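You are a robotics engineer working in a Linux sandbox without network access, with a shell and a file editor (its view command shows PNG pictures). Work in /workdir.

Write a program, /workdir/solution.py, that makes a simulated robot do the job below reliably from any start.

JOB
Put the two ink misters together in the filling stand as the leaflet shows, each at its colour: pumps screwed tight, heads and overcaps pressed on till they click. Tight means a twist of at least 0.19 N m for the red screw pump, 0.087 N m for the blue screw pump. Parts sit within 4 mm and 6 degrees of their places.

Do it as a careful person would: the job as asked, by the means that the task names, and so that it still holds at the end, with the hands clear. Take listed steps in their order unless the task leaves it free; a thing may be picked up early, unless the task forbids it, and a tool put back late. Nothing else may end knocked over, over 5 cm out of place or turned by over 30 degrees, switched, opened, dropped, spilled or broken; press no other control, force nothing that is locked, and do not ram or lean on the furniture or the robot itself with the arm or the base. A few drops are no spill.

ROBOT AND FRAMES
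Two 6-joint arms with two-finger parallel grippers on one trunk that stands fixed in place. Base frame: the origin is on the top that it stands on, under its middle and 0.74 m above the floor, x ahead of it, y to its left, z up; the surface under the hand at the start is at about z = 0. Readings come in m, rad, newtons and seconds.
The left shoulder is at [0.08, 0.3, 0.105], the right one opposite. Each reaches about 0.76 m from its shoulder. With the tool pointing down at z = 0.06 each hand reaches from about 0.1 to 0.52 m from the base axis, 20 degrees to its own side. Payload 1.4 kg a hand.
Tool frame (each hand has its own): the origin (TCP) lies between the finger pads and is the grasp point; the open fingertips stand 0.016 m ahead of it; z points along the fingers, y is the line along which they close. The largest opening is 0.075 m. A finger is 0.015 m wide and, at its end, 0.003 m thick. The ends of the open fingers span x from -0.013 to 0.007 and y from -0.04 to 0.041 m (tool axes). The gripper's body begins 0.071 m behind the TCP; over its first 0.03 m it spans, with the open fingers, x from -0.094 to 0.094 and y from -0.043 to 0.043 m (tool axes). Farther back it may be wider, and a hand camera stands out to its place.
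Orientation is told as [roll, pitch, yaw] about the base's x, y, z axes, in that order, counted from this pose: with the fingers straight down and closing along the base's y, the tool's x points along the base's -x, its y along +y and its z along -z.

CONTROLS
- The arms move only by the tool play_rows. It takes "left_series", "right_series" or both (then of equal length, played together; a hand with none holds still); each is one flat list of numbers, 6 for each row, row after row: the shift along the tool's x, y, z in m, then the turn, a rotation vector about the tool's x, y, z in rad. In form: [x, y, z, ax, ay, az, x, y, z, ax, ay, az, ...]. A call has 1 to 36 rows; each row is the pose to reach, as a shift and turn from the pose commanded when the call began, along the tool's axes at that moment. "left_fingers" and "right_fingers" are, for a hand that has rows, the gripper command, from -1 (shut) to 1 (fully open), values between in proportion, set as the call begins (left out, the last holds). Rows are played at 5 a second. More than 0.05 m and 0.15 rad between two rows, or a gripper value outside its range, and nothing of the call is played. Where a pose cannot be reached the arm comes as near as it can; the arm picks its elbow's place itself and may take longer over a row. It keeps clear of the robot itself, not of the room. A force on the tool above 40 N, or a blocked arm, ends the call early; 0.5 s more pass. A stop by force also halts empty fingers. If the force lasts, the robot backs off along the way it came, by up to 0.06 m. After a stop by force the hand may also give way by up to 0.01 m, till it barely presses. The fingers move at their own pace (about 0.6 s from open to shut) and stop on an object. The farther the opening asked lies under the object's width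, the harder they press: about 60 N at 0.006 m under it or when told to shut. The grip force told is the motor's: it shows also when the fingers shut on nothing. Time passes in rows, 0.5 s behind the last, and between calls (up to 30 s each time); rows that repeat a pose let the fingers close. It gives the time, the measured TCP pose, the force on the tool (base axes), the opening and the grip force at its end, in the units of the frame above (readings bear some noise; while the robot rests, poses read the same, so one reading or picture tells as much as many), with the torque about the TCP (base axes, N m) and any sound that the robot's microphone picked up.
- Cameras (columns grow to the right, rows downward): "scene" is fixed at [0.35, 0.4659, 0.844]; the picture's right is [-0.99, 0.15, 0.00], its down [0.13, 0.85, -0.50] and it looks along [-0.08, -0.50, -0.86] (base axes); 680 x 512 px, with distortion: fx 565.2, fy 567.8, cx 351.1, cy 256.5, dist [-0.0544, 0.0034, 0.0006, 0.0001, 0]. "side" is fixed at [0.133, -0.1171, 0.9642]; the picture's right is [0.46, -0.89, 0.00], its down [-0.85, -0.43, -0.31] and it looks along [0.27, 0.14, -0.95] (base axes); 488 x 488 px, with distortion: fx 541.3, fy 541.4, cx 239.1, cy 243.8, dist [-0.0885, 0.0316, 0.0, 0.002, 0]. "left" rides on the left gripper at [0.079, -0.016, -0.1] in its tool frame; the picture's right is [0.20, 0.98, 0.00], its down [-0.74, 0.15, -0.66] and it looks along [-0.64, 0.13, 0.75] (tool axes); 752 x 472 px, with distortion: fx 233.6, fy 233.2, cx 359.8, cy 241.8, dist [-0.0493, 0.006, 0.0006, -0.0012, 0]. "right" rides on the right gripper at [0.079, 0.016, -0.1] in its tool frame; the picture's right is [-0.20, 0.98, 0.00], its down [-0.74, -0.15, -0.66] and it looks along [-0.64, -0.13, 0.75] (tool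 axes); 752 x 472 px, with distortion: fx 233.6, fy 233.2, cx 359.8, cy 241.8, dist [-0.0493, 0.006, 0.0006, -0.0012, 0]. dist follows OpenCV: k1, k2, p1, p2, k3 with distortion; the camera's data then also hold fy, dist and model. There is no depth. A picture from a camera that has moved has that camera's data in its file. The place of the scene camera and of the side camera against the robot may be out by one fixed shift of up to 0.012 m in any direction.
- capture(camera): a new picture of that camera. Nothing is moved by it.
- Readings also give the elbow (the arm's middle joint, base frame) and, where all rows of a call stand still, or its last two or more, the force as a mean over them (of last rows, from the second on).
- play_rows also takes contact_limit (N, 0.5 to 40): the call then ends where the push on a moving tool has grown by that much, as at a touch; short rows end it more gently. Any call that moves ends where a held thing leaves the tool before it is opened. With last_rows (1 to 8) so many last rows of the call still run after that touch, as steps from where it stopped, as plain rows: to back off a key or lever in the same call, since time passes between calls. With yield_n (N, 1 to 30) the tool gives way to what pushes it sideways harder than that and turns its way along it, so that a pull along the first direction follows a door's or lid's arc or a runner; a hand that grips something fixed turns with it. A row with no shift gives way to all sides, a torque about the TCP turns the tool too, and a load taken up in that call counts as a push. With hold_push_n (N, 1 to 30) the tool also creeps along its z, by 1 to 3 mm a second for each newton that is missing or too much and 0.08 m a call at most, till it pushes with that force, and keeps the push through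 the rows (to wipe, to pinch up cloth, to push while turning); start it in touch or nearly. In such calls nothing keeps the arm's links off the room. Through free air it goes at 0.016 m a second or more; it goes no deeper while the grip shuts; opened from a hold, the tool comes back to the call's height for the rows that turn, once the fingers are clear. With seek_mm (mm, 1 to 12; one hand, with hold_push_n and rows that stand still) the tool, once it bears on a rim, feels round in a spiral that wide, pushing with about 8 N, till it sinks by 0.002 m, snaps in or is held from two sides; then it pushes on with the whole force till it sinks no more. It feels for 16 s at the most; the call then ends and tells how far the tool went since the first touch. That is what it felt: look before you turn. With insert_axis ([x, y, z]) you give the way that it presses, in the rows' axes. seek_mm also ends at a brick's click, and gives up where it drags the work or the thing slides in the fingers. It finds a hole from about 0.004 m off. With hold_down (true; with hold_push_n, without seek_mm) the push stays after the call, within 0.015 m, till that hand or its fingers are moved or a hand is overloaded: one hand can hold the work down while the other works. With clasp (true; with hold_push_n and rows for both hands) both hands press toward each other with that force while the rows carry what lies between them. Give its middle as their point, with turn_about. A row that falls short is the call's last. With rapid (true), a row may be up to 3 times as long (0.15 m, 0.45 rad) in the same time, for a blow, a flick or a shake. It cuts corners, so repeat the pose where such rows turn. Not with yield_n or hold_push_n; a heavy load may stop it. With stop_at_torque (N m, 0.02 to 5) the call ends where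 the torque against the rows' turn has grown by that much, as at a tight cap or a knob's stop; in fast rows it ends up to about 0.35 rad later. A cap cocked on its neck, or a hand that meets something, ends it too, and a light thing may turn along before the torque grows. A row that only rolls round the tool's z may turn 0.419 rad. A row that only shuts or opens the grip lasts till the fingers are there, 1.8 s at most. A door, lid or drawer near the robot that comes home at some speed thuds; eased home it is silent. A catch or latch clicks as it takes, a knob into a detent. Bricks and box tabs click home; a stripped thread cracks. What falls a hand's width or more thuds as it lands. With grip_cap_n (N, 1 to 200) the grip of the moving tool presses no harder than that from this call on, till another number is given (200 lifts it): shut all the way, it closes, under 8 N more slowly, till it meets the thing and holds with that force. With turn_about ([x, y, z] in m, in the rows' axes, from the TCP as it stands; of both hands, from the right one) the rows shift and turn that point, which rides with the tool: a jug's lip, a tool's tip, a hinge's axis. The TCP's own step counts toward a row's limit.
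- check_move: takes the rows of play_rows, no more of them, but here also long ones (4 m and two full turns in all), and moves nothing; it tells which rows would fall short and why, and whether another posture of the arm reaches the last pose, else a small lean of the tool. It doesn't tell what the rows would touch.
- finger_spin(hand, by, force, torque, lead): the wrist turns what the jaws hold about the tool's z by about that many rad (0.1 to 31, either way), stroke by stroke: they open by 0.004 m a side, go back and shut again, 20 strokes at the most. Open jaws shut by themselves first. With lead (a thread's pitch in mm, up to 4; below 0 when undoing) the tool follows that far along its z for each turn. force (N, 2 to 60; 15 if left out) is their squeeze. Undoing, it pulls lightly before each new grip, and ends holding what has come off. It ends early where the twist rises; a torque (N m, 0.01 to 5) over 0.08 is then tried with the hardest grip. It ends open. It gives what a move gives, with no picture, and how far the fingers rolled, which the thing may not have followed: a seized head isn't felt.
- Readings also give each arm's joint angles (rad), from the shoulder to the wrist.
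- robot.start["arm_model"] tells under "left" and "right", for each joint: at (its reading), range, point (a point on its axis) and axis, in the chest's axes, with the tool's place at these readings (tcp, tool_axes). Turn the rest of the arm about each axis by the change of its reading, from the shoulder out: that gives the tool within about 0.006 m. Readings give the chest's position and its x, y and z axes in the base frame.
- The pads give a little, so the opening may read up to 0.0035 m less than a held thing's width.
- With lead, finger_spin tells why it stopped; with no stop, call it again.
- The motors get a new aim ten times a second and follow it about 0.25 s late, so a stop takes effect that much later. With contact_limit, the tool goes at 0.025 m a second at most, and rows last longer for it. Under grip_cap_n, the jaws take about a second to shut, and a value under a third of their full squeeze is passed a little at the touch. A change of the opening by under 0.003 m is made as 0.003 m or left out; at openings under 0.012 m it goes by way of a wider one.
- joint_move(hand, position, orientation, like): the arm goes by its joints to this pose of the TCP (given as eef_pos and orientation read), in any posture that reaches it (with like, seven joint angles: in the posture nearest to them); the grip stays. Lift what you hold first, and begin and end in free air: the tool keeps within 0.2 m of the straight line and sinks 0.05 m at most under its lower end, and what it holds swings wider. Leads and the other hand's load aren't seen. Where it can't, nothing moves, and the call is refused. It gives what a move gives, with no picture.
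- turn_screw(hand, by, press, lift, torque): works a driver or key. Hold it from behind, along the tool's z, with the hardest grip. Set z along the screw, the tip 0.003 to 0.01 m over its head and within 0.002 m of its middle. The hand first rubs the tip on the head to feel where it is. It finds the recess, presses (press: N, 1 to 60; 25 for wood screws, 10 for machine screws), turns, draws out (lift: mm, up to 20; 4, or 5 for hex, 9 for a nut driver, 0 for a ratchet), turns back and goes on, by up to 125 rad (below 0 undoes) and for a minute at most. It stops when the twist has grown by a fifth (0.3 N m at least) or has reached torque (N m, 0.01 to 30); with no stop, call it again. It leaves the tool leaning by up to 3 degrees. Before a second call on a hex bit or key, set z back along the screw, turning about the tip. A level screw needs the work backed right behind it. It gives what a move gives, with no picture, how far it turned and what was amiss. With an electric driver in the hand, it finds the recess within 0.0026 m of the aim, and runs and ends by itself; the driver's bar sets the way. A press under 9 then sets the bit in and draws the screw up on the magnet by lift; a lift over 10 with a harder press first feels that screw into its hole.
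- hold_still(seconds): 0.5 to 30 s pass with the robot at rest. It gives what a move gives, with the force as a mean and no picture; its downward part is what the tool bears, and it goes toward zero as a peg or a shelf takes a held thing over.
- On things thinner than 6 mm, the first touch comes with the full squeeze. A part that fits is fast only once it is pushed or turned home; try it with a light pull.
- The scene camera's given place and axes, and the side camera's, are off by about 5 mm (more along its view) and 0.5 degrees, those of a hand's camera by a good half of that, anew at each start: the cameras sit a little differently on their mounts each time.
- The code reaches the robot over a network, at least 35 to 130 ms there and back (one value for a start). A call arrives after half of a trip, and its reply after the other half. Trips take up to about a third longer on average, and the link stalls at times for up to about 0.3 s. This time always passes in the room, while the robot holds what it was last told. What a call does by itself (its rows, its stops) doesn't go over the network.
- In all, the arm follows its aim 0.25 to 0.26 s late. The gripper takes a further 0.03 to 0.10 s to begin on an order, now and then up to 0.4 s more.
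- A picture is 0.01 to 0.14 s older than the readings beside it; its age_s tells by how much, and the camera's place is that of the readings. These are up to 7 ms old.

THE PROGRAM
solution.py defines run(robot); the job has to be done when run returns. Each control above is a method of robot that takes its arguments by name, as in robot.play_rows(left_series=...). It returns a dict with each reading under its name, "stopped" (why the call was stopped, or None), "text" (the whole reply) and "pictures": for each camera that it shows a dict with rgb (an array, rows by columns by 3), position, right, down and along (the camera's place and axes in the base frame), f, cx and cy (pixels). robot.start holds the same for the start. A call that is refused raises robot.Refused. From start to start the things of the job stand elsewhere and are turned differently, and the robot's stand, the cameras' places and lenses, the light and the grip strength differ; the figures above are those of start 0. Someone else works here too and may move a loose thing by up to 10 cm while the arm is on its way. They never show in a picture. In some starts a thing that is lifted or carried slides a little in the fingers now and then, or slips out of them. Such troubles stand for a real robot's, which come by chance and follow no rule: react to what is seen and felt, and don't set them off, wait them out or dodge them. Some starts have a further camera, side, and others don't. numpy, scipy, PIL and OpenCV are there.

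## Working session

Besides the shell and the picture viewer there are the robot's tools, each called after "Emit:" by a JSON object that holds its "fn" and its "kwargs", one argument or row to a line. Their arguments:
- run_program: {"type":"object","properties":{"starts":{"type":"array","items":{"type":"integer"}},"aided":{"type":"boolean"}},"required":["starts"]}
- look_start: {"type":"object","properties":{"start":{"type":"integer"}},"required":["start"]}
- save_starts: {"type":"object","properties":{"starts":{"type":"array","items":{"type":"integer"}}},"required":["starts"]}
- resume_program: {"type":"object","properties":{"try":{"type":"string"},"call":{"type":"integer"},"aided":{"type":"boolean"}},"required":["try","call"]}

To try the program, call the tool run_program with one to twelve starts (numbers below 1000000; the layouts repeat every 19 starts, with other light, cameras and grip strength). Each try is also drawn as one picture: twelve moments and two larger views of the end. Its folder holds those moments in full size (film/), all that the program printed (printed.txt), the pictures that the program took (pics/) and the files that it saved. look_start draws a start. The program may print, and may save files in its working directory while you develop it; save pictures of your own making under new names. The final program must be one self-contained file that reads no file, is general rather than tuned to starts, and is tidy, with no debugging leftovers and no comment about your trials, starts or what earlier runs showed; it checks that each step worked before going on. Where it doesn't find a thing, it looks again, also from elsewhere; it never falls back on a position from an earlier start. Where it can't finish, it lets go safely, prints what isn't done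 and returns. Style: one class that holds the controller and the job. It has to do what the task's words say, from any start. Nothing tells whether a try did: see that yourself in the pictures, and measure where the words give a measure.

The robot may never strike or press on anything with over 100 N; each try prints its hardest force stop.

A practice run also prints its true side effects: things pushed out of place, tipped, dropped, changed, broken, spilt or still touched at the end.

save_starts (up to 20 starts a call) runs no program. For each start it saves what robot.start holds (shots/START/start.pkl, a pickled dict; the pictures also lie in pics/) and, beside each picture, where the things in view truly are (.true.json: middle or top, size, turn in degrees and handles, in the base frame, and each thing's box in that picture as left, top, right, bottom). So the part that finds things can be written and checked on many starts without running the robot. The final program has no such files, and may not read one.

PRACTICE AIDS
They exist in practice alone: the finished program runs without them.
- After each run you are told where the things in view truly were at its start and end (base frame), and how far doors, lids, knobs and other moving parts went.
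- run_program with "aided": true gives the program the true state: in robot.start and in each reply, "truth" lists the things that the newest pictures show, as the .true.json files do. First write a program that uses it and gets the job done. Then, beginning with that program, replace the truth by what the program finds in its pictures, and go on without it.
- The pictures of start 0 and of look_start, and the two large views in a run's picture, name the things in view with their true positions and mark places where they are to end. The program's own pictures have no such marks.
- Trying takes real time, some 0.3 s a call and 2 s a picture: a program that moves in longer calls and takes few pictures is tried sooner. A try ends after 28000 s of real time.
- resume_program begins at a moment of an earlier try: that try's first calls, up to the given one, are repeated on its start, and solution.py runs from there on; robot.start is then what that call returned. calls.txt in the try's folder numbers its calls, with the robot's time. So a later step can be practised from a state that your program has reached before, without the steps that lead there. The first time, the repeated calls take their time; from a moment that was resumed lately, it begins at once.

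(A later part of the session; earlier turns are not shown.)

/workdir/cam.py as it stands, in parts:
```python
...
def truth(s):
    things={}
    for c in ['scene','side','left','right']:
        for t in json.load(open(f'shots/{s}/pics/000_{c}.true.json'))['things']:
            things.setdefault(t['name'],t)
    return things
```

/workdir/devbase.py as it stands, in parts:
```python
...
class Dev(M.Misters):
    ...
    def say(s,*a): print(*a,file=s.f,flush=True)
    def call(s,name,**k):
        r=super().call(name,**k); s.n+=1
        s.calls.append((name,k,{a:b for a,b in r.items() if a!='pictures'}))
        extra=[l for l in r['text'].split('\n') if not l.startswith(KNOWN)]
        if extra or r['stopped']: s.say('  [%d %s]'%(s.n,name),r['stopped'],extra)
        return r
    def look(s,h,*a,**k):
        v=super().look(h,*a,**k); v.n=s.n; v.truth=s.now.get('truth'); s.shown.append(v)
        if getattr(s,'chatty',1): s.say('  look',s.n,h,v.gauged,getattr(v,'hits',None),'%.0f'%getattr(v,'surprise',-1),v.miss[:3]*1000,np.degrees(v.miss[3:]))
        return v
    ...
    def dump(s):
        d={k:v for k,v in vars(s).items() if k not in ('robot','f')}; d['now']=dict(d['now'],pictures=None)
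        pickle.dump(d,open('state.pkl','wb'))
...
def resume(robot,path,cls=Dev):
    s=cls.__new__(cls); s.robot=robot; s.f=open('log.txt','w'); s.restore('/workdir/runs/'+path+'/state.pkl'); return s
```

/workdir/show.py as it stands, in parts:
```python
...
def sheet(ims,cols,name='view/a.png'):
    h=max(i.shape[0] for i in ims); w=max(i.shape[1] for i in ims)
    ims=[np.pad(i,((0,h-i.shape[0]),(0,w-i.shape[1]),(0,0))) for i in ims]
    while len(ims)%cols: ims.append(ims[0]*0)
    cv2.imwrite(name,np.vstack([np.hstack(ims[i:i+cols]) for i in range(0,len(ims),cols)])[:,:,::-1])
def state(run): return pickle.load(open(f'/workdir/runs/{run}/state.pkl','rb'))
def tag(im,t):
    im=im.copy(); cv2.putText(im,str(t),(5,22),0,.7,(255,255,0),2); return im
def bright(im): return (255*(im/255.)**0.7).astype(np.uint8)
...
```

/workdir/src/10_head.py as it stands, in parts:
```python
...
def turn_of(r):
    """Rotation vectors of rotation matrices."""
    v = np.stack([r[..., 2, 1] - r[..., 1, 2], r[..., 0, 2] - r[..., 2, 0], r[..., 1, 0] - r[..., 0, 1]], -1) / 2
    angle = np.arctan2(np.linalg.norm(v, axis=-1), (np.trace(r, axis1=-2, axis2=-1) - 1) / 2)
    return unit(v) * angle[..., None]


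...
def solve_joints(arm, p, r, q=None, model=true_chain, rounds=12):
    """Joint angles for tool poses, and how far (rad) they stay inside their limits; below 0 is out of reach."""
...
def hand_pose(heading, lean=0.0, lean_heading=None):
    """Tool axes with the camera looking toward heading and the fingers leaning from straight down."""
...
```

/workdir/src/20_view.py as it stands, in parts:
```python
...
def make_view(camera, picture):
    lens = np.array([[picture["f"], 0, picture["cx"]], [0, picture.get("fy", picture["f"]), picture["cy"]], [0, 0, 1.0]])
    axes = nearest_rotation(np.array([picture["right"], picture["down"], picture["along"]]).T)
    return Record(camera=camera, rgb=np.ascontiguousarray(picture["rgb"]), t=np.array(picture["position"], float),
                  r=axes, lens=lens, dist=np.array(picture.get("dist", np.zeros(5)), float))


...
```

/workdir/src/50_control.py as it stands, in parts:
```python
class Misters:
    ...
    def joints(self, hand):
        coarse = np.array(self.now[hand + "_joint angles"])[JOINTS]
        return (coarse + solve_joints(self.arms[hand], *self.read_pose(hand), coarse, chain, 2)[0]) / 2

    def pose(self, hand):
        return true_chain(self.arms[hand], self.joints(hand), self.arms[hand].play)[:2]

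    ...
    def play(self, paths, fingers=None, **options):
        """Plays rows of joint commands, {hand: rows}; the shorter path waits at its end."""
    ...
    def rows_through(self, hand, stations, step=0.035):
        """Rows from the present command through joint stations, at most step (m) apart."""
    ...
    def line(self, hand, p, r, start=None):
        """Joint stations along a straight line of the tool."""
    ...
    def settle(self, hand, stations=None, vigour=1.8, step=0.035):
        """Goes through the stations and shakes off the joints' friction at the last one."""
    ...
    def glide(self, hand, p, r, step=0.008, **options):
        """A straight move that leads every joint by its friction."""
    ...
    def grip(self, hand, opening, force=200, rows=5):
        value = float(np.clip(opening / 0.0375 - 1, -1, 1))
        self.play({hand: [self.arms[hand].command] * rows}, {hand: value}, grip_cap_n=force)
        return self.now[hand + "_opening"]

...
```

```bash
cd /workdir && cat src/50_control.py && cat devbase.py && cat show.py && cat cam.py && cat solution.py
```

```text
class Misters:
    """The controller of the two arms and the job that it does."""

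    def __init__(self, robot):
        self.robot = robot
        self.now = dict(robot.start)
        self.arms = {hand: make_arm(robot.start, hand) for hand in HANDS}
        for hand, arm in self.arms.items():
            arm.command, arm.play = self.joints(hand), np.zeros(6)

    # ------------------------------------------------------------ readings

    def call(self, name, **arguments):
        reply = getattr(self.robot, name)(**arguments)
        self.now.update(reply)
        return reply

    def read_pose(self, hand):
        roll, pitch, yaw = self.now[hand + "_orientation"]
        return np.array(self.now[hand + "_eef_pos"]), about(2, yaw) @ about(1, pitch) @ about(0, roll) @ DOWN

    def joints(self, hand):
        coarse = np.array(self.now[hand + "_joint angles"])[JOINTS]
        return (coarse + solve_joints(self.arms[hand], *self.read_pose(hand), coarse, chain, 2)[0]) / 2

    def pose(self, hand):
        return true_chain(self.arms[hand], self.joints(hand), self.arms[hand].play)[:2]

    # ------------------------------------------------------------ motion

    def play(self, paths, fingers=None, **options):
        """Plays rows of joint commands, {hand: rows}; the shorter path waits at its end."""
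        count = max(len(rows) for rows in paths.values())
        for first in range(0, count, 36):
            arguments = {hand + "_fingers": value for hand, value in (fingers or {}).items()}
            for hand, rows in paths.items():
                arm = self.arms[hand]
                rows = np.asarray(rows)[np.minimum(np.arange(first, min(first + 36, count)), len(rows) - 1)]
                rows = np.clip(rows, arm.limits[:, 0] + 0.004, arm.limits[:, 1] - 0.004)
                (p0, r0), (p, r) = chain(arm, arm.command)[:2], chain(arm, rows)[:2]
                arguments[hand + "_series"] = np.c_[(p - p0) @ r0, turn_of(r0.T @ r)].ravel().tolist()
                arm.command = rows[-1]
            reply = self.call("play_rows", **arguments, **options)
            for hand in paths:
                arm = self.arms[hand]
                if reply["stopped"]:
                    arm.command = self.joints(hand)
                arm.play = np.tanh((arm.command - self.joints(hand)) / 0.004)
            if reply["stopped"]:
                break
        return reply

    def rows_through(self, hand, stations, step=0.035):
        """Rows from the present command through joint stations, at most step (m) apart."""
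        arm = self.arms[hand]
        stations = np.vstack([arm.command, stations])
        blend = np.linspace(0, 1, 11)[1:, None]
        dense = np.vstack([stations[:1]] + [a + (b - a) * blend for a, b in zip(stations, stations[1:])])
        p, r = chain(arm, dense)[:2]
        lengths = np.maximum(np.linalg.norm(np.diff(p, axis=0), axis=1) / step,
                             np.linalg.norm(turn_of(r[1:] @ inverse(r[:-1])), axis=1) / min(0.12, 6 * step))
        marks = np.r_[0, np.cumsum(lengths + 1e-9)]
        wanted = np.linspace(0, marks[-1], int(marks[-1]) + 2)[1:]
        return np.stack([np.interp(wanted, marks, dense[:, i]) for i in range(6)], 1)

    def line(self, hand, p, r, start=None):
        """Joint stations along a straight line of the tool."""
        arm = self.arms[hand]
        start = arm.command if start is None else start
        p0, r0 = true_chain(arm, start)[:2]
        swing = turn_of(r @ r0.T)
        parts = np.linspace(0, 1, 2 + int(np.linalg.norm(p - p0) / 0.01 + np.linalg.norm(swing) / 0.1))[1:, None]
        end = solve_joints(arm, p, r)[0]
        return solve_joints(arm, p0 + (p - p0) * parts, turn(swing * parts) @ r0, start + (end - start) * parts)[0]

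    def settle(self, hand, stations=None, vigour=1.8, step=0.035):
        """Goes through the stations and shakes off the joints' friction at the last one."""
        arm = self.arms[hand]
        rows = np.zeros((0, 6)) if stations is None else self.rows_through(hand, stations, step)
        goal = rows[-1] if len(rows) else arm.command
        fading = np.repeat(np.linspace(vigour, 0.6, 9) * (-1) ** np.arange(9), 2)
        reply = self.play({hand: np.vstack([rows, goal + fading[:, None] * SHAKE, goal])})
        arm.command, arm.play = self.joints(hand), np.zeros(6)
        return reply

    def glide(self, hand, p, r, step=0.008, **options):
        """A straight move that leads every joint by its friction."""
        arm = self.arms[hand]
        start = self.joints(hand)
        stations = self.line(hand, p, r, start)
        count = 2 + int(np.linalg.norm(p - true_chain(arm, start)[0]) / step
                        + np.abs(stations[-1] - start).max() / 0.06)
        marks, stations = np.linspace(0, 1, len(stations) + 1), np.vstack([start, stations])
        rows = np.stack([np.interp(np.linspace(0, 1, count + 1), marks, stations[:, i]) for i in range(6)], 1)
        lead = FRICTION * np.tanh(np.diff(rows, axis=0) * count / 0.004)
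        return self.play({hand: np.vstack([rows[1:] + lead, rows[-1] + 0.7 * lead[-1]])}, **options)

    def grip(self, hand, opening, force=200, rows=5):
        value = float(np.clip(opening / 0.0375 - 1, -1, 1))
        self.play({hand: [self.arms[hand].command] * rows}, {hand: value}, grip_cap_n=force)
        return self.now[hand + "_opening"]

    # ------------------------------------------------------------ seeing

    def look(self, hand, free=True):
        """A picture from a hand, its camera placed by the arm's calibration and by the board's grid."""
        arm = self.arms[hand]
        view = make_view(hand, self.call("capture", camera=hand)["pictures"][hand])
        p, r = self.read_pose(hand)
        shot = Record(q=self.joints(hand), play=arm.play, mount_t=(view.t - p) @ r, mount_r=r.T @ view.r)
        expected_t, expected_r, j = camera_pose(arm, shot)
        spread = j @ arm.spread @ j.T + POSE_NOISE * (4 if free else 25)
        doubt = np.sqrt(np.diag(spread))
        lines, plain = grid_lines(view)
        view.t, view.r = expected_t, expected_r
        information = fit_grid(view, lines, plain, spread) if doubt[:3].max() < 0.0015 else None
        if information is None:
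            if search_grid(view, lines, plain, 2.5 * doubt[3:5].max(), min(2.5 * doubt[5], 0.78)) > 6:
                information = fit_grid(view, lines, plain, spread + 25 * POSE_NOISE)
        if information is not None:
            miss = np.r_[view.t - expected_t, turn_of(view.r @ expected_r.T)]
            total = spread + np.linalg.inv(information + np.eye(6))
            view.surprise = miss @ np.linalg.solve(total, miss)
            if view.surprise > 40:
                information = None
        view.gauged = information is not None
        if not view.gauged:
            view.t, view.r = expected_t, expected_r
        elif free:
            shot.t, shot.r, shot.information = view.t, view.r, information
            arm.shots.append(shot)
            calibrate(arm)
        view.shot, view.opening, view.miss = shot, self.now[hand + "_opening"], np.r_[view.t - expected_t, turn_of(view.r @ expected_r.T)]
        return view

    def tool_in(self, view):
        """The pose of the tool that carried the camera of this view."""
        e = self.arms[view.camera].errors
        r = view.r @ (turn(e[33:]) @ view.shot.mount_r).T
        return view.t - r @ (view.shot.mount_t + e[30:33]), r

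    def survey_stations(self, hand):
        side = 1 if hand == "left" else -1
        for x, y, z, heading, lean, lean_heading in SURVEY:
            yield solve_joints(self.arms[hand], [x, side * y, z], hand_pose(side * heading, lean, side * lean_heading),
                               model=chain)[0]

    def survey(self):
        rise = {}
        for hand, arm in self.arms.items():
            p, r = self.read_pose(hand)
            rise[hand] = self.rows_through(hand, solve_joints(arm, p + [[0, 0, 0.025], [-0.08, 0, 0.04]], r, model=chain)[0])
        self.play(rise)
        views = []
        for stations in zip(*(self.survey_stations(hand) for hand in HANDS)):
            self.play({hand: np.vstack([self.rows_through(hand, [q]), q, q]) for hand, q in zip(HANDS, stations)})
            views += [self.look(hand) for hand in HANDS]
        return views

import sys,pickle,time,json,os
sys.path.insert(0,'/workdir')
import mister as M
from mister import *
np.set_printoptions(precision=2,suppress=True,linewidth=200)
KNOWN=('time_s','chest','taken')+tuple(h+'_'+k for h in HANDS for k in ('eef','ori','force','mo','op','grip','joint','elb','mean'))+('left joints allow','right joints allow')
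class Dev(M.Misters):
    def __init__(s,robot):
        s.f=open('log.txt','w'); s.n=0; s.calls=[]; s.shown=[]
        super().__init__(robot)
    def say(s,*a): print(*a,file=s.f,flush=True)
    def call(s,name,**k):
        r=super().call(name,**k); s.n+=1
        s.calls.append((name,k,{a:b for a,b in r.items() if a!='pictures'}))
        extra=[l for l in r['text'].split('\n') if not l.startswith(KNOWN)]
        if extra or r['stopped']: s.say('  [%d %s]'%(s.n,name),r['stopped'],extra)
        return r
    def look(s,h,*a,**k):
        v=super().look(h,*a,**k); v.n=s.n; v.truth=s.now.get('truth'); s.shown.append(v)
        if getattr(s,'chatty',1): s.say('  look',s.n,h,v.gauged,getattr(v,'hits',None),'%.0f'%getattr(v,'surprise',-1),v.miss[:3]*1000,np.degrees(v.miss[3:]))
        return v
    def true(s,name):
        for t in s.now['truth']:
            if t['name']==name: return t
    def dump(s):
        d={k:v for k,v in vars(s).items() if k not in ('robot','f')}; d['now']=dict(d['now'],pictures=None)
        pickle.dump(d,open('state.pkl','wb'))
    def restore(s,path):
        d=pickle.load(open(path,'rb')); d['shown']=[]; d['calls']=[]; vars(s).update(d)
def resume(robot,path,cls=Dev):
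    s=cls.__new__(cls); s.robot=robot; s.f=open('log.txt','w'); s.restore('/workdir/runs/'+path+'/state.pkl'); return s
import sys,pickle,numpy as np,cv2
def sheet(ims,cols,name='view/a.png'):
    h=max(i.shape[0] for i in ims); w=max(i.shape[1] for i in ims)
    ims=[np.pad(i,((0,h-i.shape[0]),(0,w-i.shape[1]),(0,0))) for i in ims]
    while len(ims)%cols: ims.append(ims[0]*0)
    cv2.imwrite(name,np.vstack([np.hstack(ims[i:i+cols]) for i in range(0,len(ims),cols)])[:,:,::-1])
def state(run): return pickle.load(open(f'/workdir/runs/{run}/state.pkl','rb'))
def tag(im,t):
    im=im.copy(); cv2.putText(im,str(t),(5,22),0,.7,(255,255,0),2); return im
def bright(im): return (255*(im/255.)**0.7).astype(np.uint8)
from mister import project,sample,unit,UP
def plane(v,o,ex,ey,xr,yr,px=8,step=5):
    xs=np.arange(xr[0],xr[1],1/px); ys=np.arange(yr[1],yr[0],-1/px)
    P=np.asarray(o)+(xs[None,:,None]*np.asarray(ex)+ys[:,None,None]*np.asarray(ey))/1000
    uv=project(v,P).astype(np.float32); im=bright(cv2.remap(v.rgb,uv,None,cv2.INTER_CUBIC)); ov=im.copy()
    for x in range(int(np.ceil(xr[0]/step))*step,xr[1],step):
        c=int(round((x-xr[0])*px)); cv2.line(ov,(c,0),(c,len(ys)),(255,255,0) if x%(2*step)==0 else (0,255,255),1)
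    for y in range(int(np.ceil(yr[0]/step))*step,yr[1],step):
        c=int(round((yr[1]-y)*px)); cv2.line(ov,(0,c),(len(xs),c),(255,255,0) if y%(2*step)==0 else (0,255,255),1)
    im=cv2.addWeighted(im,.75,ov,.25,0)
    for x in range(int(np.ceil(xr[0]/step/2))*step*2,xr[1],step*2): cv2.putText(im,str(x),(int((x-xr[0])*px),12),0,.4,(0,0,0),1)
    for y in range(int(np.ceil(yr[0]/step/2))*step*2,yr[1],step*2): cv2.putText(im,str(y),(0,int((yr[1]-y)*px)),0,.4,(0,0,0),1)
    return im
def elev(v,o,xr,yr,px=8):
    return plane(v,o,unit(np.cross(np.asarray(o)-v.t,UP)),UP,xr,yr,px)
import numpy as np, cv2, pickle, json
def project(p, P):
    P=np.atleast_2d(P)-p['position']
    z=P@p['along']; x=P@p['right']/z; y=P@p['down']/z
    k1,k2,p1,p2,k3=p['dist']
    r2=x*x+y*y; g=1+k1*r2+k2*r2*r2+k3*r2**3
    xd=x*g+2*p1*x*y+p2*(r2+2*x*x); yd=y*g+p1*(r2+2*y*y)+2*p2*x*y
    return np.stack([p['f']*xd+p['cx'],p['fy']*yd+p['cy']],-1)
def load(s): return pickle.load(open(f'shots/{s}/start.pkl','rb'))
def truth(s):
    things={}
    for c in ['scene','side','left','right']:
        for t in json.load(open(f'shots/{s}/pics/000_{c}.true.json'))['things']:
            things.setdefault(t['name'],t)
    return things
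import sys; sys.path.insert(0,'/workdir')
from devbase import *
def run(robot):
    b=resume(robot,'006_start0')
    a=b.arms['right']; a.errors[0]-=0.02
    for s in a.shots: s.t=s.t-[0.02,0,0]
    calibrate(a)
    W=np.array([-0.005,0,0])
    def go(h,p,r,via=True):
        q,room=solve_joints(b.arms[h],np.array(p)+W,r); b.say(h,p,'room',room)
        if room<0: return
        b.play({h:np.vstack([b.rows_through(h,[q]),q,q])})
    try:
        # gripper seen by the other hand
        go('left',[0.3,0.2,0.16],hand_pose(-1.57,0.6))
        for op in (0.075,0.026):
            b.grip('right',op)
            for hd in (0,0.8,1.57,2.2,-0.5,-0.95):
                go('right',[0.28,-0.06,0.16],hand_pose(hd,0.0))
                b.look('right'); b.look('left')
        b.grip('right',0.075)
        go('right',[0.25,-0.3,0.16],hand_pose(0))
        go('right',[0.33,-0.27,0.12],hand_pose(0.9,0.7)); b.look('right')
        go('right',[0.375,-0.22,0.135],hand_pose(0.5,0.9)); b.look('right')
        go('right',[0.36,-0.17,0.145],hand_pose(0.2,0.9)); b.look('right')
        go('right',[0.32,-0.12,0.14],hand_pose(0.9,0.9)); b.look('right')
        go('right',[0.27,-0.17,0.14],hand_pose(0.9,0.9))
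        go('right',[0.27,-0.16,0.07],hand_pose(0.9,0.9)); b.look('right')
        go('right',[0.25,-0.3,0.16],hand_pose(0))
        go('left',[0.27,0.36,0.16],hand_pose(0))
        go('left',[0.3,0.36,0.09],hand_pose(-0.4,0.9)); b.look('left')
        go('left',[0.38,0.33,0.08],hand_pose(-0.4,0.9)); b.look('left')
        go('left',[0.38,0.33,0.12],hand_pose(-1.4,0.5))
        go('left',[0.37,0.30,0.07],hand_pose(-1.4,0.7)); b.look('left')
        go('left',[0.33,0.2,0.14],hand_pose(-1.2,0.2)); b.look('left')
        go('left',[0.3,0.03,0.125],hand_pose(-1.4,0.0)); b.look('left')
        go('left',[0.3,0.02,0.075],hand_pose(-1.4,0.0)); b.look('left')
    finally: b.dump()
```

View /workdir/start0/pics/000_scene.png

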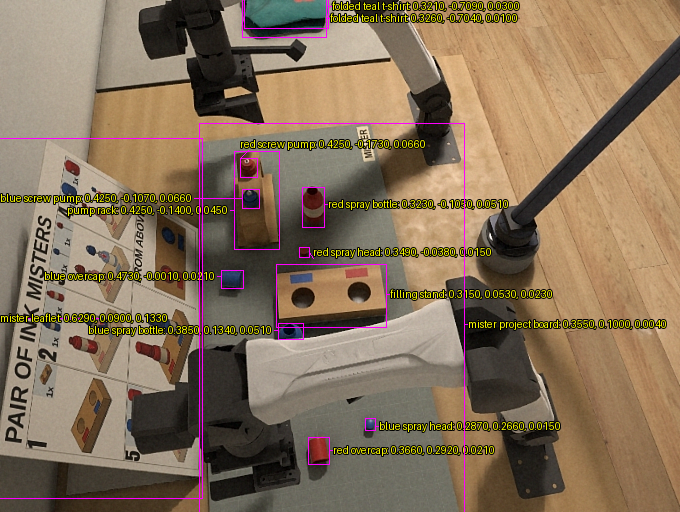

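```bash
cd /workdir && python -c "
from cam import *
for s in (0,):
    for n,t in truth(s).items(): print({k:v for k,v in t.items() if k!='box'})
"; ls runs; ls pics | head; ls start0 start0/pics
```

```text
{'name': 'filling stand', 'centre': [0.315, 0.053, 0.023], 'size': [0.17, 0.08, 0.03], 'yaw': -2.0, 'tilt': 0, 'foot_top_z': [0.008, 0.038]}
{'name': 'red spray bottle', 'centre': [0.323, -0.105, 0.051], 'size': [0.035, 0.035, 0.086], 'yaw': 79.0, 'tilt': 0, 'foot_top_z': [0.008, 0.094]}
{'name': 'blue spray bottle', 'centre': [0.385, 0.134, 0.051], 'size': [0.035, 0.035, 0.086], 'yaw': -104.0, 'tilt': 0, 'foot_top_z': [0.008, 0.094]}
{'name': 'red screw pump', 'centre': [0.425, -0.173, 0.066], 'size': [0.027, 0.027, 0.093], 'yaw': -90.0, 'tilt': 0, 'foot_top_z': [0.019, 0.112]}
{'name': 'red spray head', 'centre': [0.349, -0.038, 0.015], 'size': [0.014, 0.014, 0.013], 'yaw': -115.0, 'tilt': 0, 'foot_top_z': [0.008, 0.021]}
{'name': 'red overcap', 'centre': [0.366, 0.292, 0.021], 'size': [0.026, 0.026, 0.031], 'yaw': -88.0, 'tilt': 90, 'foot_top_z': [0.008, 0.034]}
{'name': 'blue screw pump', 'centre': [0.425, -0.107, 0.066], 'size': [0.027, 0.027, 0.093], 'yaw': -90.0, 'tilt': 0, 'foot_top_z': [0.019, 0.112]}
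{'name': 'blue spray head', 'centre': [0.287, 0.266, 0.015], 'size': [0.014, 0.014, 0.013], 'yaw': 109.0, 'tilt': 0, 'foot_top_z': [0.008, 0.021]}
{'name': 'blue overcap', 'centre': [0.473, -0.001, 0.021], 'size': [0.026, 0.026, 0.031], 'yaw': 166.0, 'tilt': 90, 'foot_top_z': [0.008, 0.034]}
{'name': 'pump rack', 'centre': [0.425, -0.14, 0.045], 'size': [0.15, 0.07, 0.074], 'yaw': -90.0, 'tilt': 0, 'foot_top_z': [0.008, 0.082]}
{'name': 'mister project board', 'centre': [0.355, 0.1, 0.004], 'size': [0.84, 0.34, 0.008], 'yaw': -90.0, 'tilt': 0, 'foot_top_z': [0.0, 0.008]}
{'name': 'mister leaflet', 'centre': [0.629, 0.09, 0.133], 'size': [0.42, 0.193, 0.265], 'yaw': -91.0, 'tilt': 0, 'foot_top_z': [0.0, 0.265]}
{'name': 'folded teal t-shirt', 'centre': [0.326, -0.704, 0.01], 'size': [0.18, 0.199, 0.02], 'yaw': -91.0, 'tilt': 0, 'foot_top_z': [-0.002, 0.022]}
002_start0
003_start0
003_start3
004_start1
005_start1
006_start0
006_start11
006_start12
007_start0
008_start0
start0:
pics

start0/pics:
000_left.json
000_left.png
000_right.json
000_right.png
000_scene.json
000_scene.png
000_side.json
000_side.png
```

```bash
cd /workdir && cat >> devbase.py <<'EOF'

class Lab(Dev):
    W=np.zeros(3)
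    def best(s,h,p,lean=0.0,heads=np.arange(-3.1,3.1,0.1),lh=None):
        q,room=solve_joints(s.arms[h],np.array(p),hand_pose(heads,lean,lh)); k=room.argmax()
        s.say('  reach',h,p,'ok heads',heads[room>0.03]); return heads[k]
    def go(s,h,p,r,settle=False,step=0.035):
        q,room=solve_joints(s.arms[h],np.array(p),r)
        if room<0: s.say('UNREACHABLE',h,p); raise RuntimeError('reach')
        st=s.line(h,np.array(p),r)
        if settle: s.settle(h,st,step=step)
        else: s.play({h:np.vstack([s.rows_through(h,st,step),q,q])})
        s.rep(h,p,r)
    def rep(s,h,p=None,r=None):
        p1,r1=s.pose(h)
        s.say('  at',s.n,h,p1*1000,*(() if p is None else ('err',(p1-p)*1000,np.degrees(turn_of(r1@r.T)))),'F',s.now[h+'_force'],'M',s.now[h+'_moment'],'op',s.now[h+'_opening'],s.now[h+'_grip_force'])
    def tell(s,*names,cam='scene'):
        if cam:
            v=make_view(cam,s.call('capture',camera=cam)['pictures'][cam]); v.n=s.n; s.shown.append(v)
        for t in s.now['truth']:
            if any(n in t['name'] for n in names): s.say('  TRUE',{k:v for k,v in t.items() if k not in('box','size')})
EOF
cat > solution.py <<'EOF'
import sys; sys.path.insert(0,'/workdir')
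from devbase import *
def run(robot):
    b=resume(robot,'006_start0',Lab)
    W=np.array([-0.005,0,0])
    try:
        b.tell('red spray bottle','stand')
        h='right'
        B=np.array([0.323,-0.105,0.008])+W
        H=np.array([0.2703,0.0626,0.014])+W
        b.best(h,B+[0,0,0.06]); b.best(h,H+[0,0,0.1]); b.best(h,H+[0,0,0.11],0.3,lh=1.05)
        r=hand_pose(-0.4)
        b.go(h,B+[0,0,0.13],r,True); b.look(h)
        b.glide(h,B+[0,0,0.062],r); b.rep(h,B+[0,0,0.062],r)
        b.settle(h,b.line(h,B+[0,0,0.062],r),1.5); b.rep(h,B+[0,0,0.062],r); b.look(h)
        b.grip(h,0,15,7); b.rep(h,B+[0,0,0.062],r); b.look(h,False); b.tell('red spray bottle',cam=None)
        b.glide(h,B+[0,0,0.105],r); b.rep(h,B+[0,0,0.105],r); b.look(h);  b.tell('red spray bottle',cam=None)
        b.go(h,H+[0,0,0.096],r,True); b.look(h); b.tell('red spray bottle',cam=None)
        for z in (0.088,0.08,0.072,0.064,0.06,0.056):
            b.glide(h,H+[0,0,z],r,0.004); b.rep(h,H+[0,0,z],r)
        b.look(h,False); b.tell('red spray bottle',cam=None)
        b.grip(h,0.06); b.look(h); b.tell('red spray bottle',cam=None)
    finally: b.dump()
EOF
```

```text
(no output)
```

Emit:
{"fn": "resume_program", "kwargs": {
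  "try": "006_start0",
  "call": 25,
  "aided": true
}}

```text
start 0: the program ran to its end; ended at 62 s after 21 calls; force stops 0; side effects: none; picture: runs/009_start0/film.png
truly, at the start (base frame, m): filling stand middle [0.315, 0.053, 0.023], turned -2.0 degrees; red spray bottle middle [0.323, -0.105, 0.051], turned 79.0 degrees; blue spray bottle middle [0.385, 0.134, 0.051], turned -104.0 degrees; red screw pump middle [0.425, -0.173, 0.066], turned -90.0 degrees; red spray head middle [0.349, -0.038, 0.015], turned -115.0 degrees; red overcap middle [0.366, 0.292, 0.021], turned -88.0 degrees; blue screw pump middle [0.425, -0.107, 0.066], turned -90.0 degrees; blue spray head middle [0.287, 0.266, 0.015], turned 109.0 degrees; blue overcap middle [0.473, -0.001, 0.021], turned 166.0 degrees; pump rack middle [0.425, -0.14, 0.045], turned -90.0 degrees; mister project board middle [0.355, 0.1, 0.004], turned -90.0 degrees; mister leaflet middle [0.629, 0.09, 0.133], turned -91.0 degrees; folded teal t-shirt middle [0.326, -0.704, 0.01], turned -91.0 degrees; folded teal t-shirt middle [0.321, -0.709, 0.03], turned -89.0 degrees
truly, at the end (base frame, m): filling stand middle [0.315, 0.053, 0.023], turned -2.0 degrees; red spray bottle middle [0.27, 0.062, 0.055], turned 80.0 degrees; blue spray bottle middle [0.385, 0.134, 0.051], turned -104.0 degrees; red screw pump middle [0.425, -0.173, 0.066], turned -90.0 degrees; red spray head middle [0.349, -0.038, 0.015], turned -115.0 degrees; red overcap middle [0.366, 0.292, 0.021], turned -88.0 degrees; blue screw pump middle [0.425, -0.107, 0.066], turned -90.0 degrees; blue spray head middle [0.287, 0.266, 0.015], turned 109.0 degrees; blue overcap middle [0.473, -0.001,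 0.021], turned 166.0 degrees; mister project board middle [0.355, 0.1, 0.004], turned -90.0 degrees; pump rack middle [0.425, -0.14, 0.045], turned -90.0 degrees; mister leaflet middle [0.629, 0.09, 0.133], turned -91.0 degrees
```

```bash
cd /workdir && cat runs/009_start0/log.txt && python -c "
from show import *
s=state('009_start0'); v=[x for x in s['shown'] if x.camera!='scene']
sheet([tag(bright(x.rgb)[100:,150:600],x.n) for x in v[1:7]],3)
"
```

```text
  TRUE {'name': 'filling stand', 'centre': [0.315, 0.053, 0.023], 'yaw': -2.0, 'tilt': 0, 'foot_top_z': [0.008, 0.038]}
  TRUE {'name': 'red spray bottle', 'centre': [0.323, -0.105, 0.051], 'yaw': 79.0, 'tilt': 0, 'foot_top_z': [0.008, 0.094]}
  reach right [ 0.32 -0.1   0.07] ok heads [-1.4 -1.3 -1.2 -1.1 -1.  -0.9 -0.8 -0.7 -0.6 -0.5 -0.4 -0.3 -0.2 -0.1  0.   0.1  0.2  0.3  0.4  0.5  0.6  0.7  0.8  0.9  1.   1.1  1.2  1.3  1.4  1.5  1.6  1.7  1.8  1.9  2.   2.1  2.2  2.3  2.4
  2.5  2.6  2.7  2.8]
  reach right [0.27 0.06 0.11] ok heads [-3.1 -1.  -0.9 -0.8 -0.7 -0.6 -0.5 -0.4 -0.3 -0.2 -0.1  0.   0.1  0.2  0.3  1.8  1.9  2.   2.1  2.2  2.3  2.4  2.5  2.6  2.7  2.8  2.9  3. ]
  reach right [0.27 0.06 0.12] ok heads [-3.1 -1.  -0.9 -0.8 -0.7 -0.6 -0.5 -0.4 -0.3 -0.2 -0.1  0.   0.1  0.2  0.3  0.4  0.5  0.6  0.7  0.8  0.9  1.   1.1  1.2  1.3  1.4  1.5  1.6  1.7  1.8  1.9  2.   2.1  2.2  2.3  2.4  2.5  2.6  2.7
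  2.8  2.9  3. ]
  at 27 right [ 317.66 -104.83  137.14] err [-0.34  0.17 -0.86] [-0.16  0.15  0.06] F [-0.1, -0.3, -0.3] M [0.0, 0.0, 0.0] op 0.0752 0.1
  look 28 right True (209, 235) 3 [-0.8   0.13 -0.8 ] [-0.02 -0.22  0.22]
  at 29 right [ 317.74 -104.36   70.95] err [-0.26  0.64  0.95] [-0.14 -0.18  0.24] F [-0.2, -0.3, 0.3] M [-0.03, 0.03, -0.01] op 0.0752 0.1
  at 30 right [ 317.87 -104.85   69.1 ] err [-0.13  0.15 -0.9 ] [-0.14  0.01 -0.19] F [0.9, 0.7, 0.2] M [-0.05, 0.01, -0.02] op 0.0752 0.0
  look 31 right True (187, 214) 0 [-0.06  0.01 -0.35] [-0.06  0.01  0.02]
  at 32 right [ 317.85 -105.1    68.81] err [-0.15 -0.1  -1.19] [-0.17  0.04 -0.19] F [0.7, 0.6, 1.0] M [-0.01, 0.01, -0.03] op 0.0336 13.5
  look 33 right True (199, 226) 0 [-0.29  0.46 -0.2 ] [-0.14 -0.02  0.06]
  TRUE {'name': 'red spray bottle', 'centre': [0.323, -0.106, 0.051], 'yaw': 80.0, 'tilt': 1, 'foot_top_z': [0.008, 0.095]}
  at 34 right [ 317.83 -106.61  109.91] err [-0.17 -1.61 -3.09] [-0.28  0.33  0.11] F [-0.2, 0.6, -2.0] M [0.0, -0.01, 0.0] op 0.0336 13.8
  look 35 right True (218, 245) 2 [-0.35  1.14 -0.07] [ 0.04 -0.1   0.14]
  TRUE {'name': 'red spray bottle', 'centre': [0.322, -0.106, 0.093], 'yaw': 80.0, 'tilt': 1, 'foot_top_z': [0.05, 0.136]}
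  at 36 right [264.75  61.16 107.48] err [-0.55 -1.44 -2.52] [-0.43  0.02  0.15] F [-1.8, -2.4, -1.5] M [0.01, 0.02, 0.01] op 0.0336 13.8
  look 37 right True (301, 339) 1 [-0.15 -0.75 -0.01] [-0.06 -0.06 -0.11]
  TRUE {'name': 'red spray bottle', 'centre': [0.27, 0.059, 0.09], 'yaw': 80.0, 'tilt': 1, 'foot_top_z': [0.047, 0.133]}
  at 38 right [265.98  62.45 101.5 ] err [ 0.68 -0.15 -0.5 ] [-0.05  0.05  0.04] F [1.7, 2.0, 0.6] M [-0.03, -0.01, -0.02] op 0.0336 13.2
  at 39 right [266.56  63.19  93.34] err [ 1.26  0.59 -0.66] [ 0.12  0.14 -0.12] F [1.5, 2.0, 0.8] M [-0.01, -0.02, 0.02] op 0.0336 13.5
  at 40 right [266.04  63.28  85.76] err [ 0.74  0.68 -0.24] [ 0.03  0.23 -0.03] F [1.0, 2.3, -0.1] M [-0.01, 0.02, 0.01] op 0.0336 13.3
  at 41 right [266.87  62.86  77.61] err [ 1.57  0.26 -0.39] [ 0.06  0.22 -0.13] F [1.8, 2.3, 0.8] M [0.0, 0.01, 0.0] op 0.0336 13.3
  at 42 right [266.09  63.49  73.4 ] err [ 0.79  0.89 -0.6 ] [ 0.13  0.17 -0.03] F [2.0, 2.7, 0.1] M [0.0, 0.04, 0.01] op 0.0336 13.2
  at 43 right [266.1   63.52  72.72] err [0.8  0.92 2.72] [ 0.37  0.   -0.03] F [2.4, 1.4, 2.8] M [0.01, 0.0, 0.03] op 0.0336 13.4
  look 44 right True (305, 342) 1 [-1.22 -0.42 -0.49] [-0.15 -0.16  0.06]
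  TRUE {'name': 'red spray bottle', 'centre': [0.27, 0.063, 0.055], 'yaw': 80.0, 'tilt': 0, 'foot_top_z': [0.012, 0.098]}
  look 46 right True (277, 314) 2 [-0.84 -0.5  -0.11] [-0.08 -0.11  0.05]
  TRUE {'name': 'red spray bottle', 'centre': [0.27, 0.062, 0.055], 'yaw': 80.0, 'tilt': 0, 'foot_top_z': [0.012, 0.098]}
```

View /workdir/view/a.png

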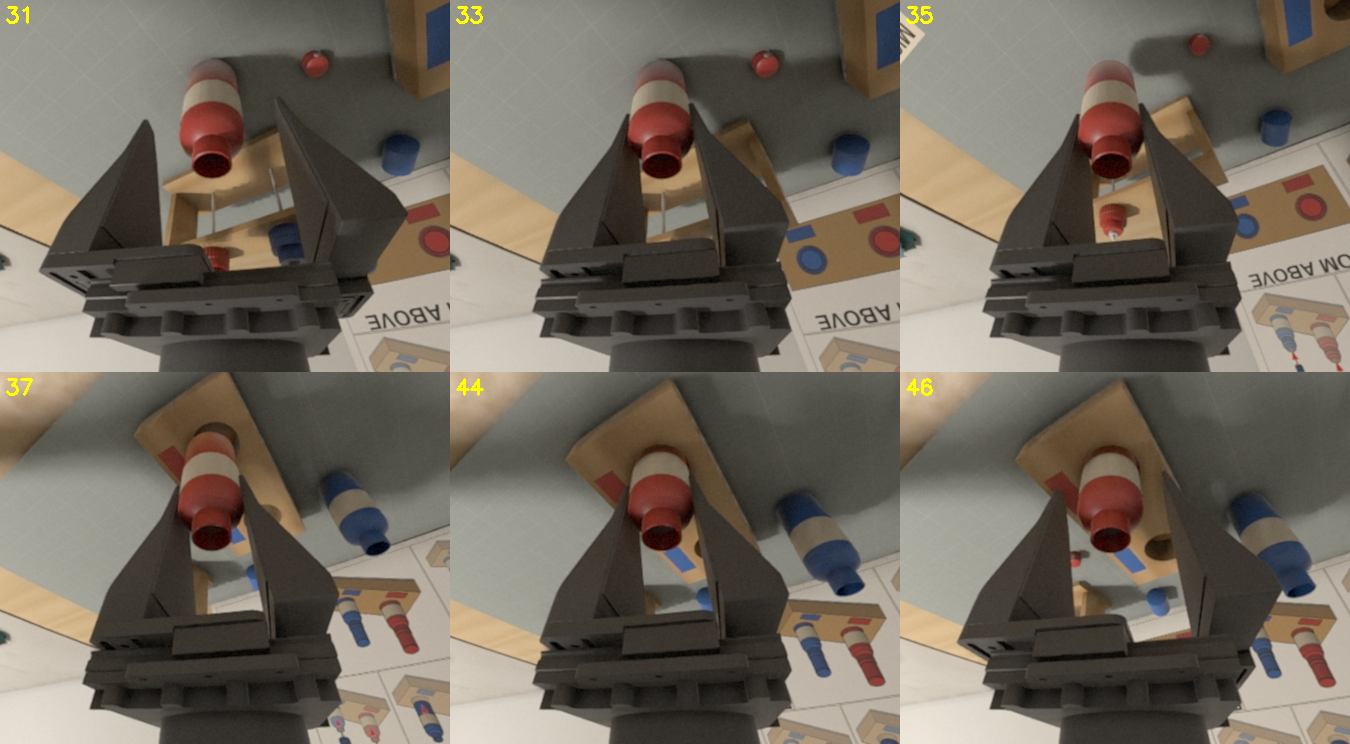

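```bash
cd /workdir && cat > solution.py <<'EOF'
import sys; sys.path.insert(0,'/workdir')
from devbase import *
def run(robot):
    b=resume(robot,'009_start0',Lab)
    W=np.array([-0.005,0,0])
    try:
        h='right'
        H=np.array([0.2703,0.0626,0.012])+W
        r=hand_pose(-0.4)
        b.settle(h,b.line(h,H+[0,0,0.062],r),1.5); b.rep(h,H+[0,0,0.062],r)
        b.grip(h,0,30,7); b.rep(h)
        for a in (-0.3,-0.2,-0.1,0.0):
            b.glide(h,H+[0,0,0.062],hand_pose(a)); b.rep(h,H+[0,0,0.062],hand_pose(a)); b.say(b.arms[h].command-b.joints(h))
            b.look(h,False); b.tell('red spray bottle','stand',cam=None)
        b.grip(h,0.06); 
        b.go(h,H+[0,0,0.115],hand_pose(-0.4))
        P=np.array([0.425,-0.173,0.082])+W
        for l in (0,0.2,0.4,0.6):
            b.best(h,P+[0,0,0.085],l,lh=0.33)
        r=hand_pose(0.33,0.5)
        b.go(h,P+[-0.05,0.05,0.085],r)
        b.go(h,P+[0,0,0.012]-r[:,2]*0.05,r,True); b.look(h)
        b.glide(h,P+[0,0,0.017],r); b.settle(h,b.line(h,P+[0,0,0.017],r),1.5); b.rep(h,P+[0,0,0.017],r); b.look(h)
        b.grip(h,0,15,7); b.rep(h); b.look(h,False); b.tell('red screw',cam=None)
        for z in (0.03,0.05,0.07,0.09):
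            b.glide(h,P+[0,0,z],r); b.rep(h,P+[0,0,z],r)
        b.look(h); b.tell('red screw','rack',cam=None)
    finally: b.dump()
EOF
```

```text
(no output)
```

Emit:
{"fn": "resume_program", "kwargs": {
  "try": "009_start0",
  "call": 46,
  "aided": true
}}

```text
start 0: the program ran to its end; ended at 107 s after 25 calls; force stops 0; side effects: mister red pump is still touched; picture: runs/010_start0/film.png
truly, at the start (base frame, m): filling stand middle [0.315, 0.053, 0.023], turned -2.0 degrees; red spray bottle middle [0.323, -0.105, 0.051], turned 79.0 degrees; blue spray bottle middle [0.385, 0.134, 0.051], turned -104.0 degrees; red screw pump middle [0.425, -0.173, 0.066], turned -90.0 degrees; red spray head middle [0.349, -0.038, 0.015], turned -115.0 degrees; red overcap middle [0.366, 0.292, 0.021], turned -88.0 degrees; blue screw pump middle [0.425, -0.107, 0.066], turned -90.0 degrees; blue spray head middle [0.287, 0.266, 0.015], turned 109.0 degrees; blue overcap middle [0.473, -0.001, 0.021], turned 166.0 degrees; pump rack middle [0.425, -0.14, 0.045], turned -90.0 degrees; mister project board middle [0.355, 0.1, 0.004], turned -90.0 degrees; mister leaflet middle [0.629, 0.09, 0.133], turned -91.0 degrees; folded teal t-shirt middle [0.326, -0.704, 0.01], turned -91.0 degrees; folded teal t-shirt middle [0.321, -0.709, 0.03], turned -89.0 degrees
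truly, at the end (base frame, m): filling stand middle [0.315, 0.053, 0.023], turned -2.0 degrees; red spray bottle middle [0.271, 0.062, 0.055], turned 104.0 degrees; blue spray bottle middle [0.385, 0.134, 0.051], turned -104.0 degrees; red screw pump middle [0.423, -0.174, 0.135], turned -90.0 degrees; red spray head middle [0.349, -0.038, 0.015], turned -115.0 degrees; red overcap middle [0.366, 0.292, 0.021], turned -88.0 degrees; blue screw pump middle [0.425, -0.107, 0.066], turned -90.0 degrees; blue spray head middle [0.287, 0.266, 0.015], turned 109.0 degrees; blue overcap middle [0.473, -0.001, 0.021], turned 166.0 degrees; pump rack middle [0.425, -0.14, 0.045], turned -90.0 degrees; mister project board middle [0.355, 0.1, 0.004], turned -90.0 degrees; mister leaflet middle [0.629, 0.09, 0.133], turned -91.0 degrees
```

```bash
cd /workdir && cat runs/010_start0/log.txt && python -c "
from show import *
s=state('010_start0'); v=[x for x in s['shown'] if x.camera!='scene']
sheet([tag(bright(x.rgb)[100:,150:600],x.n) for x in v[-4:]],2)
"
```

```text
  at 47 right [266.12  63.68  76.71] err [0.82 1.08 2.71] [ 0.44 -0.01 -0.15] F [0.8, 0.2, 0.0] M [-0.01, -0.04, 0.01] op 0.0596 0.1
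  at 48 right [266.23  63.54  76.72] F [-0.7, 1.0, 0.2] M [-0.05, 0.02, -0.02] op 0.0332 28.5
  at 49 right [265.54  62.84  78.85] err [0.24 0.24 4.85] [ 0.62 -0.17 -0.66] F [-1.7, -2.2, -0.6] M [0.0, 0.05, -0.01] op 0.0332 28.6
[ 0.    0.02 -0.01  0.01  0.01 -0.02]
  look 50 right True (324, 367) 0 [ 0.09 -0.27  0.65] [ 0.01 -0.07 -0.05]
  TRUE {'name': 'filling stand', 'centre': [0.315, 0.053, 0.023], 'yaw': -2.0, 'tilt': 0, 'foot_top_z': [0.008, 0.038]}
  TRUE {'name': 'red spray bottle', 'centre': [0.271, 0.062, 0.058], 'yaw': 86.0, 'tilt': 0, 'foot_top_z': [0.015, 0.101]}
  at 51 right [264.33  63.04  79.15] err [-0.97  0.44  5.15] [ 0.63 -0.26 -0.67] F [-2.3, -2.6, 0.3] M [0.05, 0.03, -0.04] op 0.0332 28.2
[ 0.    0.03 -0.01  0.01  0.01 -0.02]
  look 52 right True (367, 393) 1 [ 0.64 -0.3   0.62] [ 0.04 -0.16 -0.17]
  TRUE {'name': 'filling stand', 'centre': [0.315, 0.053, 0.023], 'yaw': -2.0, 'tilt': 0, 'foot_top_z': [0.008, 0.038]}
  TRUE {'name': 'red spray bottle', 'centre': [0.271, 0.062, 0.058], 'yaw': 92.0, 'tilt': 0, 'foot_top_z': [0.015, 0.102]}
  at 53 right [266.17  62.35  78.38] err [ 0.87 -0.25  4.38] [ 0.49 -0.01 -0.6 ] F [-2.2, -2.3, -0.3] M [0.03, 0.06, -0.04] op 0.0332 28.3
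[ 0.    0.02 -0.01  0.    0.01 -0.01]
  look 54 right True (398, 432) 1 [-0.47  0.02  0.09] [-0.05 -0.2   0.  ]
  TRUE {'name': 'filling stand', 'centre': [0.315, 0.053, 0.023], 'yaw': -2.0, 'tilt': 0, 'foot_top_z': [0.008, 0.038]}
  TRUE {'name': 'red spray bottle', 'centre': [0.272, 0.062, 0.058], 'yaw': 98.0, 'tilt': 0, 'foot_top_z': [0.014, 0.101]}
  at 55 right [265.06  62.74  78.99] err [-0.24  0.14  4.99] [ 0.66 -0.24 -0.45] F [-1.0, -2.9, -0.3] M [0.03, 0.0, -0.03] op 0.0332 28.1
[ 0.    0.02 -0.01  0.01  0.01 -0.01]
  look 56 right True (433, 473) 0 [-0.05 -0.11  0.34] [ 0.03 -0.12 -0.04]
  TRUE {'name': 'filling stand', 'centre': [0.315, 0.053, 0.023], 'yaw': -2.0, 'tilt': 0, 'foot_top_z': [0.008, 0.038]}
  TRUE {'name': 'red spray bottle', 'centre': [0.271, 0.062, 0.058], 'yaw': 104.0, 'tilt': 0, 'foot_top_z': [0.015, 0.101]}
  at 58 right [262.67  63.81 115.98] err [ -2.63   1.21 -11.02] [-0.81  1.    1.35] F [-0.1, 0.3, -0.7] M [0.01, -0.01, -0.01] op 0.0604 0.1
  reach right [ 0.42 -0.17  0.17] ok heads [-1.7  2.4]
  reach right [ 0.42 -0.17  0.17] ok heads [-1.7 -1.6 -1.5 -1.4 -1.3 -1.2 -1.1 -1.  -0.9 -0.8 -0.7 -0.6 -0.5 -0.4 -0.3 -0.2 -0.1  0.   0.1  0.2  0.3  0.4  0.5  0.6  0.7  0.8  0.9  1.   1.1  1.2  1.3  1.4  1.5  1.6  1.7  1.8  1.9  2.   2.1
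  2.2  2.3  2.4  2.5]
  reach right [ 0.42 -0.17  0.17] ok heads [-1.7 -1.6 -1.5 -1.4 -1.3 -1.2 -1.1 -1.  -0.9 -0.8 -0.7 -0.6 -0.5 -0.4 -0.3 -0.2 -0.1  0.   0.1  0.2  0.3  0.4  0.5  0.6  0.7  0.8  0.9  1.   1.1  1.2  1.3  1.4  1.5  1.6  1.7  1.8  1.9  2.   2.1
  2.2  2.3  2.4  2.5]
  reach right [ 0.42 -0.17  0.17] ok heads [-1.7 -1.6 -1.5 -1.4 -1.3 -1.2 -1.1 -1.  -0.9 -0.8 -0.7 -0.6 -0.5 -0.4 -0.3 -0.2 -0.1  0.   0.1  0.2  0.3  0.4  0.5  0.6  0.7  0.8  0.9  1.   1.1  1.2  1.3  1.4  1.5  1.6  1.7  1.8  1.9  2.   2.1
  2.2  2.3  2.4  2.5]
  at 59 right [ 368.76 -125.11  166.22] err [-1.24 -2.11 -0.78] [-0.39  0.27 -1.  ] F [1.6, 0.6, 0.7] M [-0.06, 0.02, -0.06] op 0.0604 0.0
  at 60 right [ 395.99 -180.88  137.01] err [-1.33 -0.11 -0.87] [0.09 0.1  0.11] F [-1.7, -0.8, -1.1] M [0.02, -0.02, 0.0] op 0.0604 0.0
  look 61 right True (115, 124) 0 [-0.18 -0.13  0.05] [-0.03 -0.03 -0.03]
  at 63 right [ 421.46 -173.36   99.96] err [ 1.46 -0.36  0.96] [ 0.15 -0.12 -0.19] F [-0.3, 0.1, -0.2] M [0.02, -0.01, -0.02] op 0.0604 0.2
  look 64 right True (110, 116) 0 [-0.02  0.08  0.16] [ 0.01 -0.05  0.03]
  at 65 right [ 421.69 -172.64  100.55] F [-0.9, -0.8, 0.2] M [0.01, 0.01, 0.0] op 0.0256 15.8
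  look 66 right True (107, 115) 0 [-0.12 -0.31 -0.22] [ 0.   -0.05 -0.07]
  TRUE {'name': 'red screw pump', 'centre': [0.425, -0.173, 0.066], 'yaw': -90.0, 'tilt': 0, 'foot_top_z': [0.019, 0.112]}
  at 67 right [ 420.57 -171.46  109.69] err [ 0.57  1.54 -2.31] [0.06 0.12 0.03] F [0.2, 0.1, -0.8] M [0.01, -0.06, -0.02] op 0.0256 15.9
  at 68 right [ 421.69 -172.05  128.15] err [ 1.69  0.95 -3.85] [-0.05  0.24  0.02] F [0.2, 0.1, -1.1] M [0.05, -0.03, 0.01] op 0.0256 16.7
  at 69 right [ 421.41 -172.14  148.93] err [ 1.41  0.86 -3.07] [ 0.06  0.22 -0.02] F [-0.1, -0.3, -0.2] M [0.01, -0.03, -0.05] op 0.0256 16.4
  at 70 right [ 420.18 -172.19  170.02] err [ 0.18  0.81 -1.98] [ 0.08 -0.03 -0.01] F [-2.3, -0.9, -1.7] M [0.05, -0.05, -0.02] op 0.0256 16.0
  look 71 right True (94, 102) 1 [-0.12 -0.71 -0.17] [-0.03  0.03 -0.13]
  TRUE {'name': 'red screw pump', 'centre': [0.424, -0.174, 0.135], 'yaw': -90.0, 'tilt': 0, 'foot_top_z': [0.088, 0.182]}
  TRUE {'name': 'pump rack', 'centre': [0.425, -0.14, 0.045], 'yaw': -90.0, 'tilt': 0, 'foot_top_z': [0.008, 0.082]}
```

View /workdir/view/a.png

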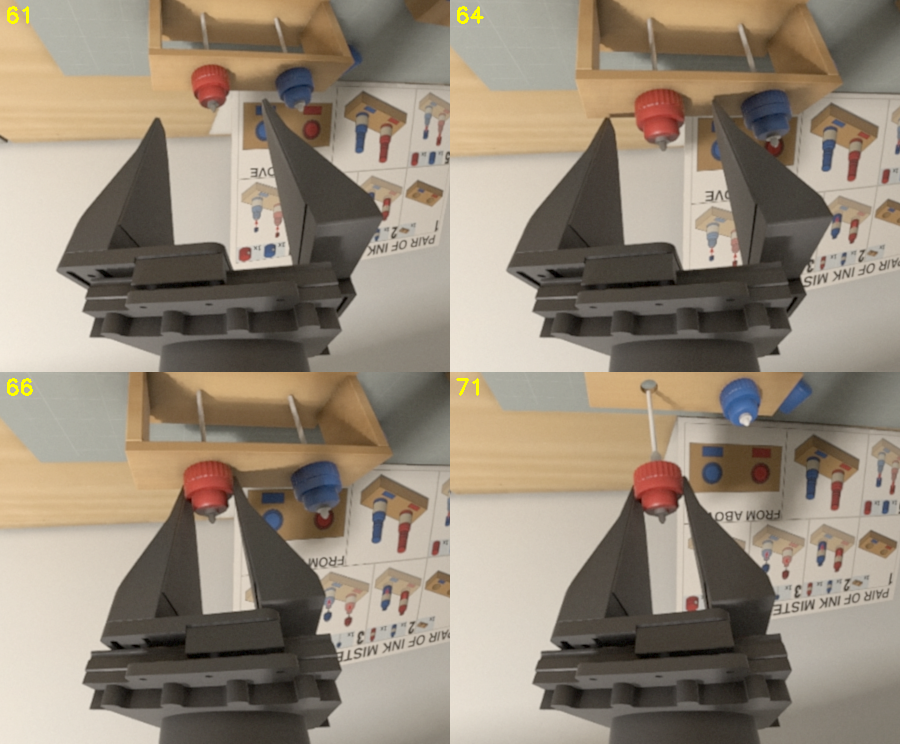

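```bash
cd /workdir && cat > solution.py <<'EOF'
import sys; sys.path.insert(0,'/workdir')
from devbase import *
def run(robot):
    b=resume(robot,'010_start0',Lab)
    W=np.array([-0.005,0,0])
    try:
        h='right'
        H=np.array([0.2706,0.0622,0.012])+W
        r=hand_pose(1.0,0.5)
        b.go(h,np.array([0.4,-0.15,0.19]),hand_pose(0.33,0.5))
        T=lambda z:H*[1,1,0]+[0,0,z+0.0185]+0.0015*np.array([np.cos(1),np.sin(1),0])
        b.go(h,T(0.172),r,True); b.look(h); b.tell('red s',cam=None)
        for z in (0.15,0.125,0.105):
            b.glide(h,T(z),r); b.rep(h,T(z),r)
        b.settle(h,b.line(h,T(0.105),r),1.5); b.rep(h,T(0.105),r); b.look(h); b.tell('red s',cam=None)
        for z in (0.1,0.096,0.092,0.088,0.084):
            b.glide(h,T(z),r,0.003); b.rep(h,T(z),r)
        b.look(h,False); b.tell('red s',cam=None)
        b.grip(h,0.05); b.look(h,False); b.tell('red s',cam=None)
        b.go(h,T(0.1)-0.02*r[:,2],r); b.look(h); b.tell('red s',cam=None)
    finally: b.dump()
EOF
```

```text
(no output)
```

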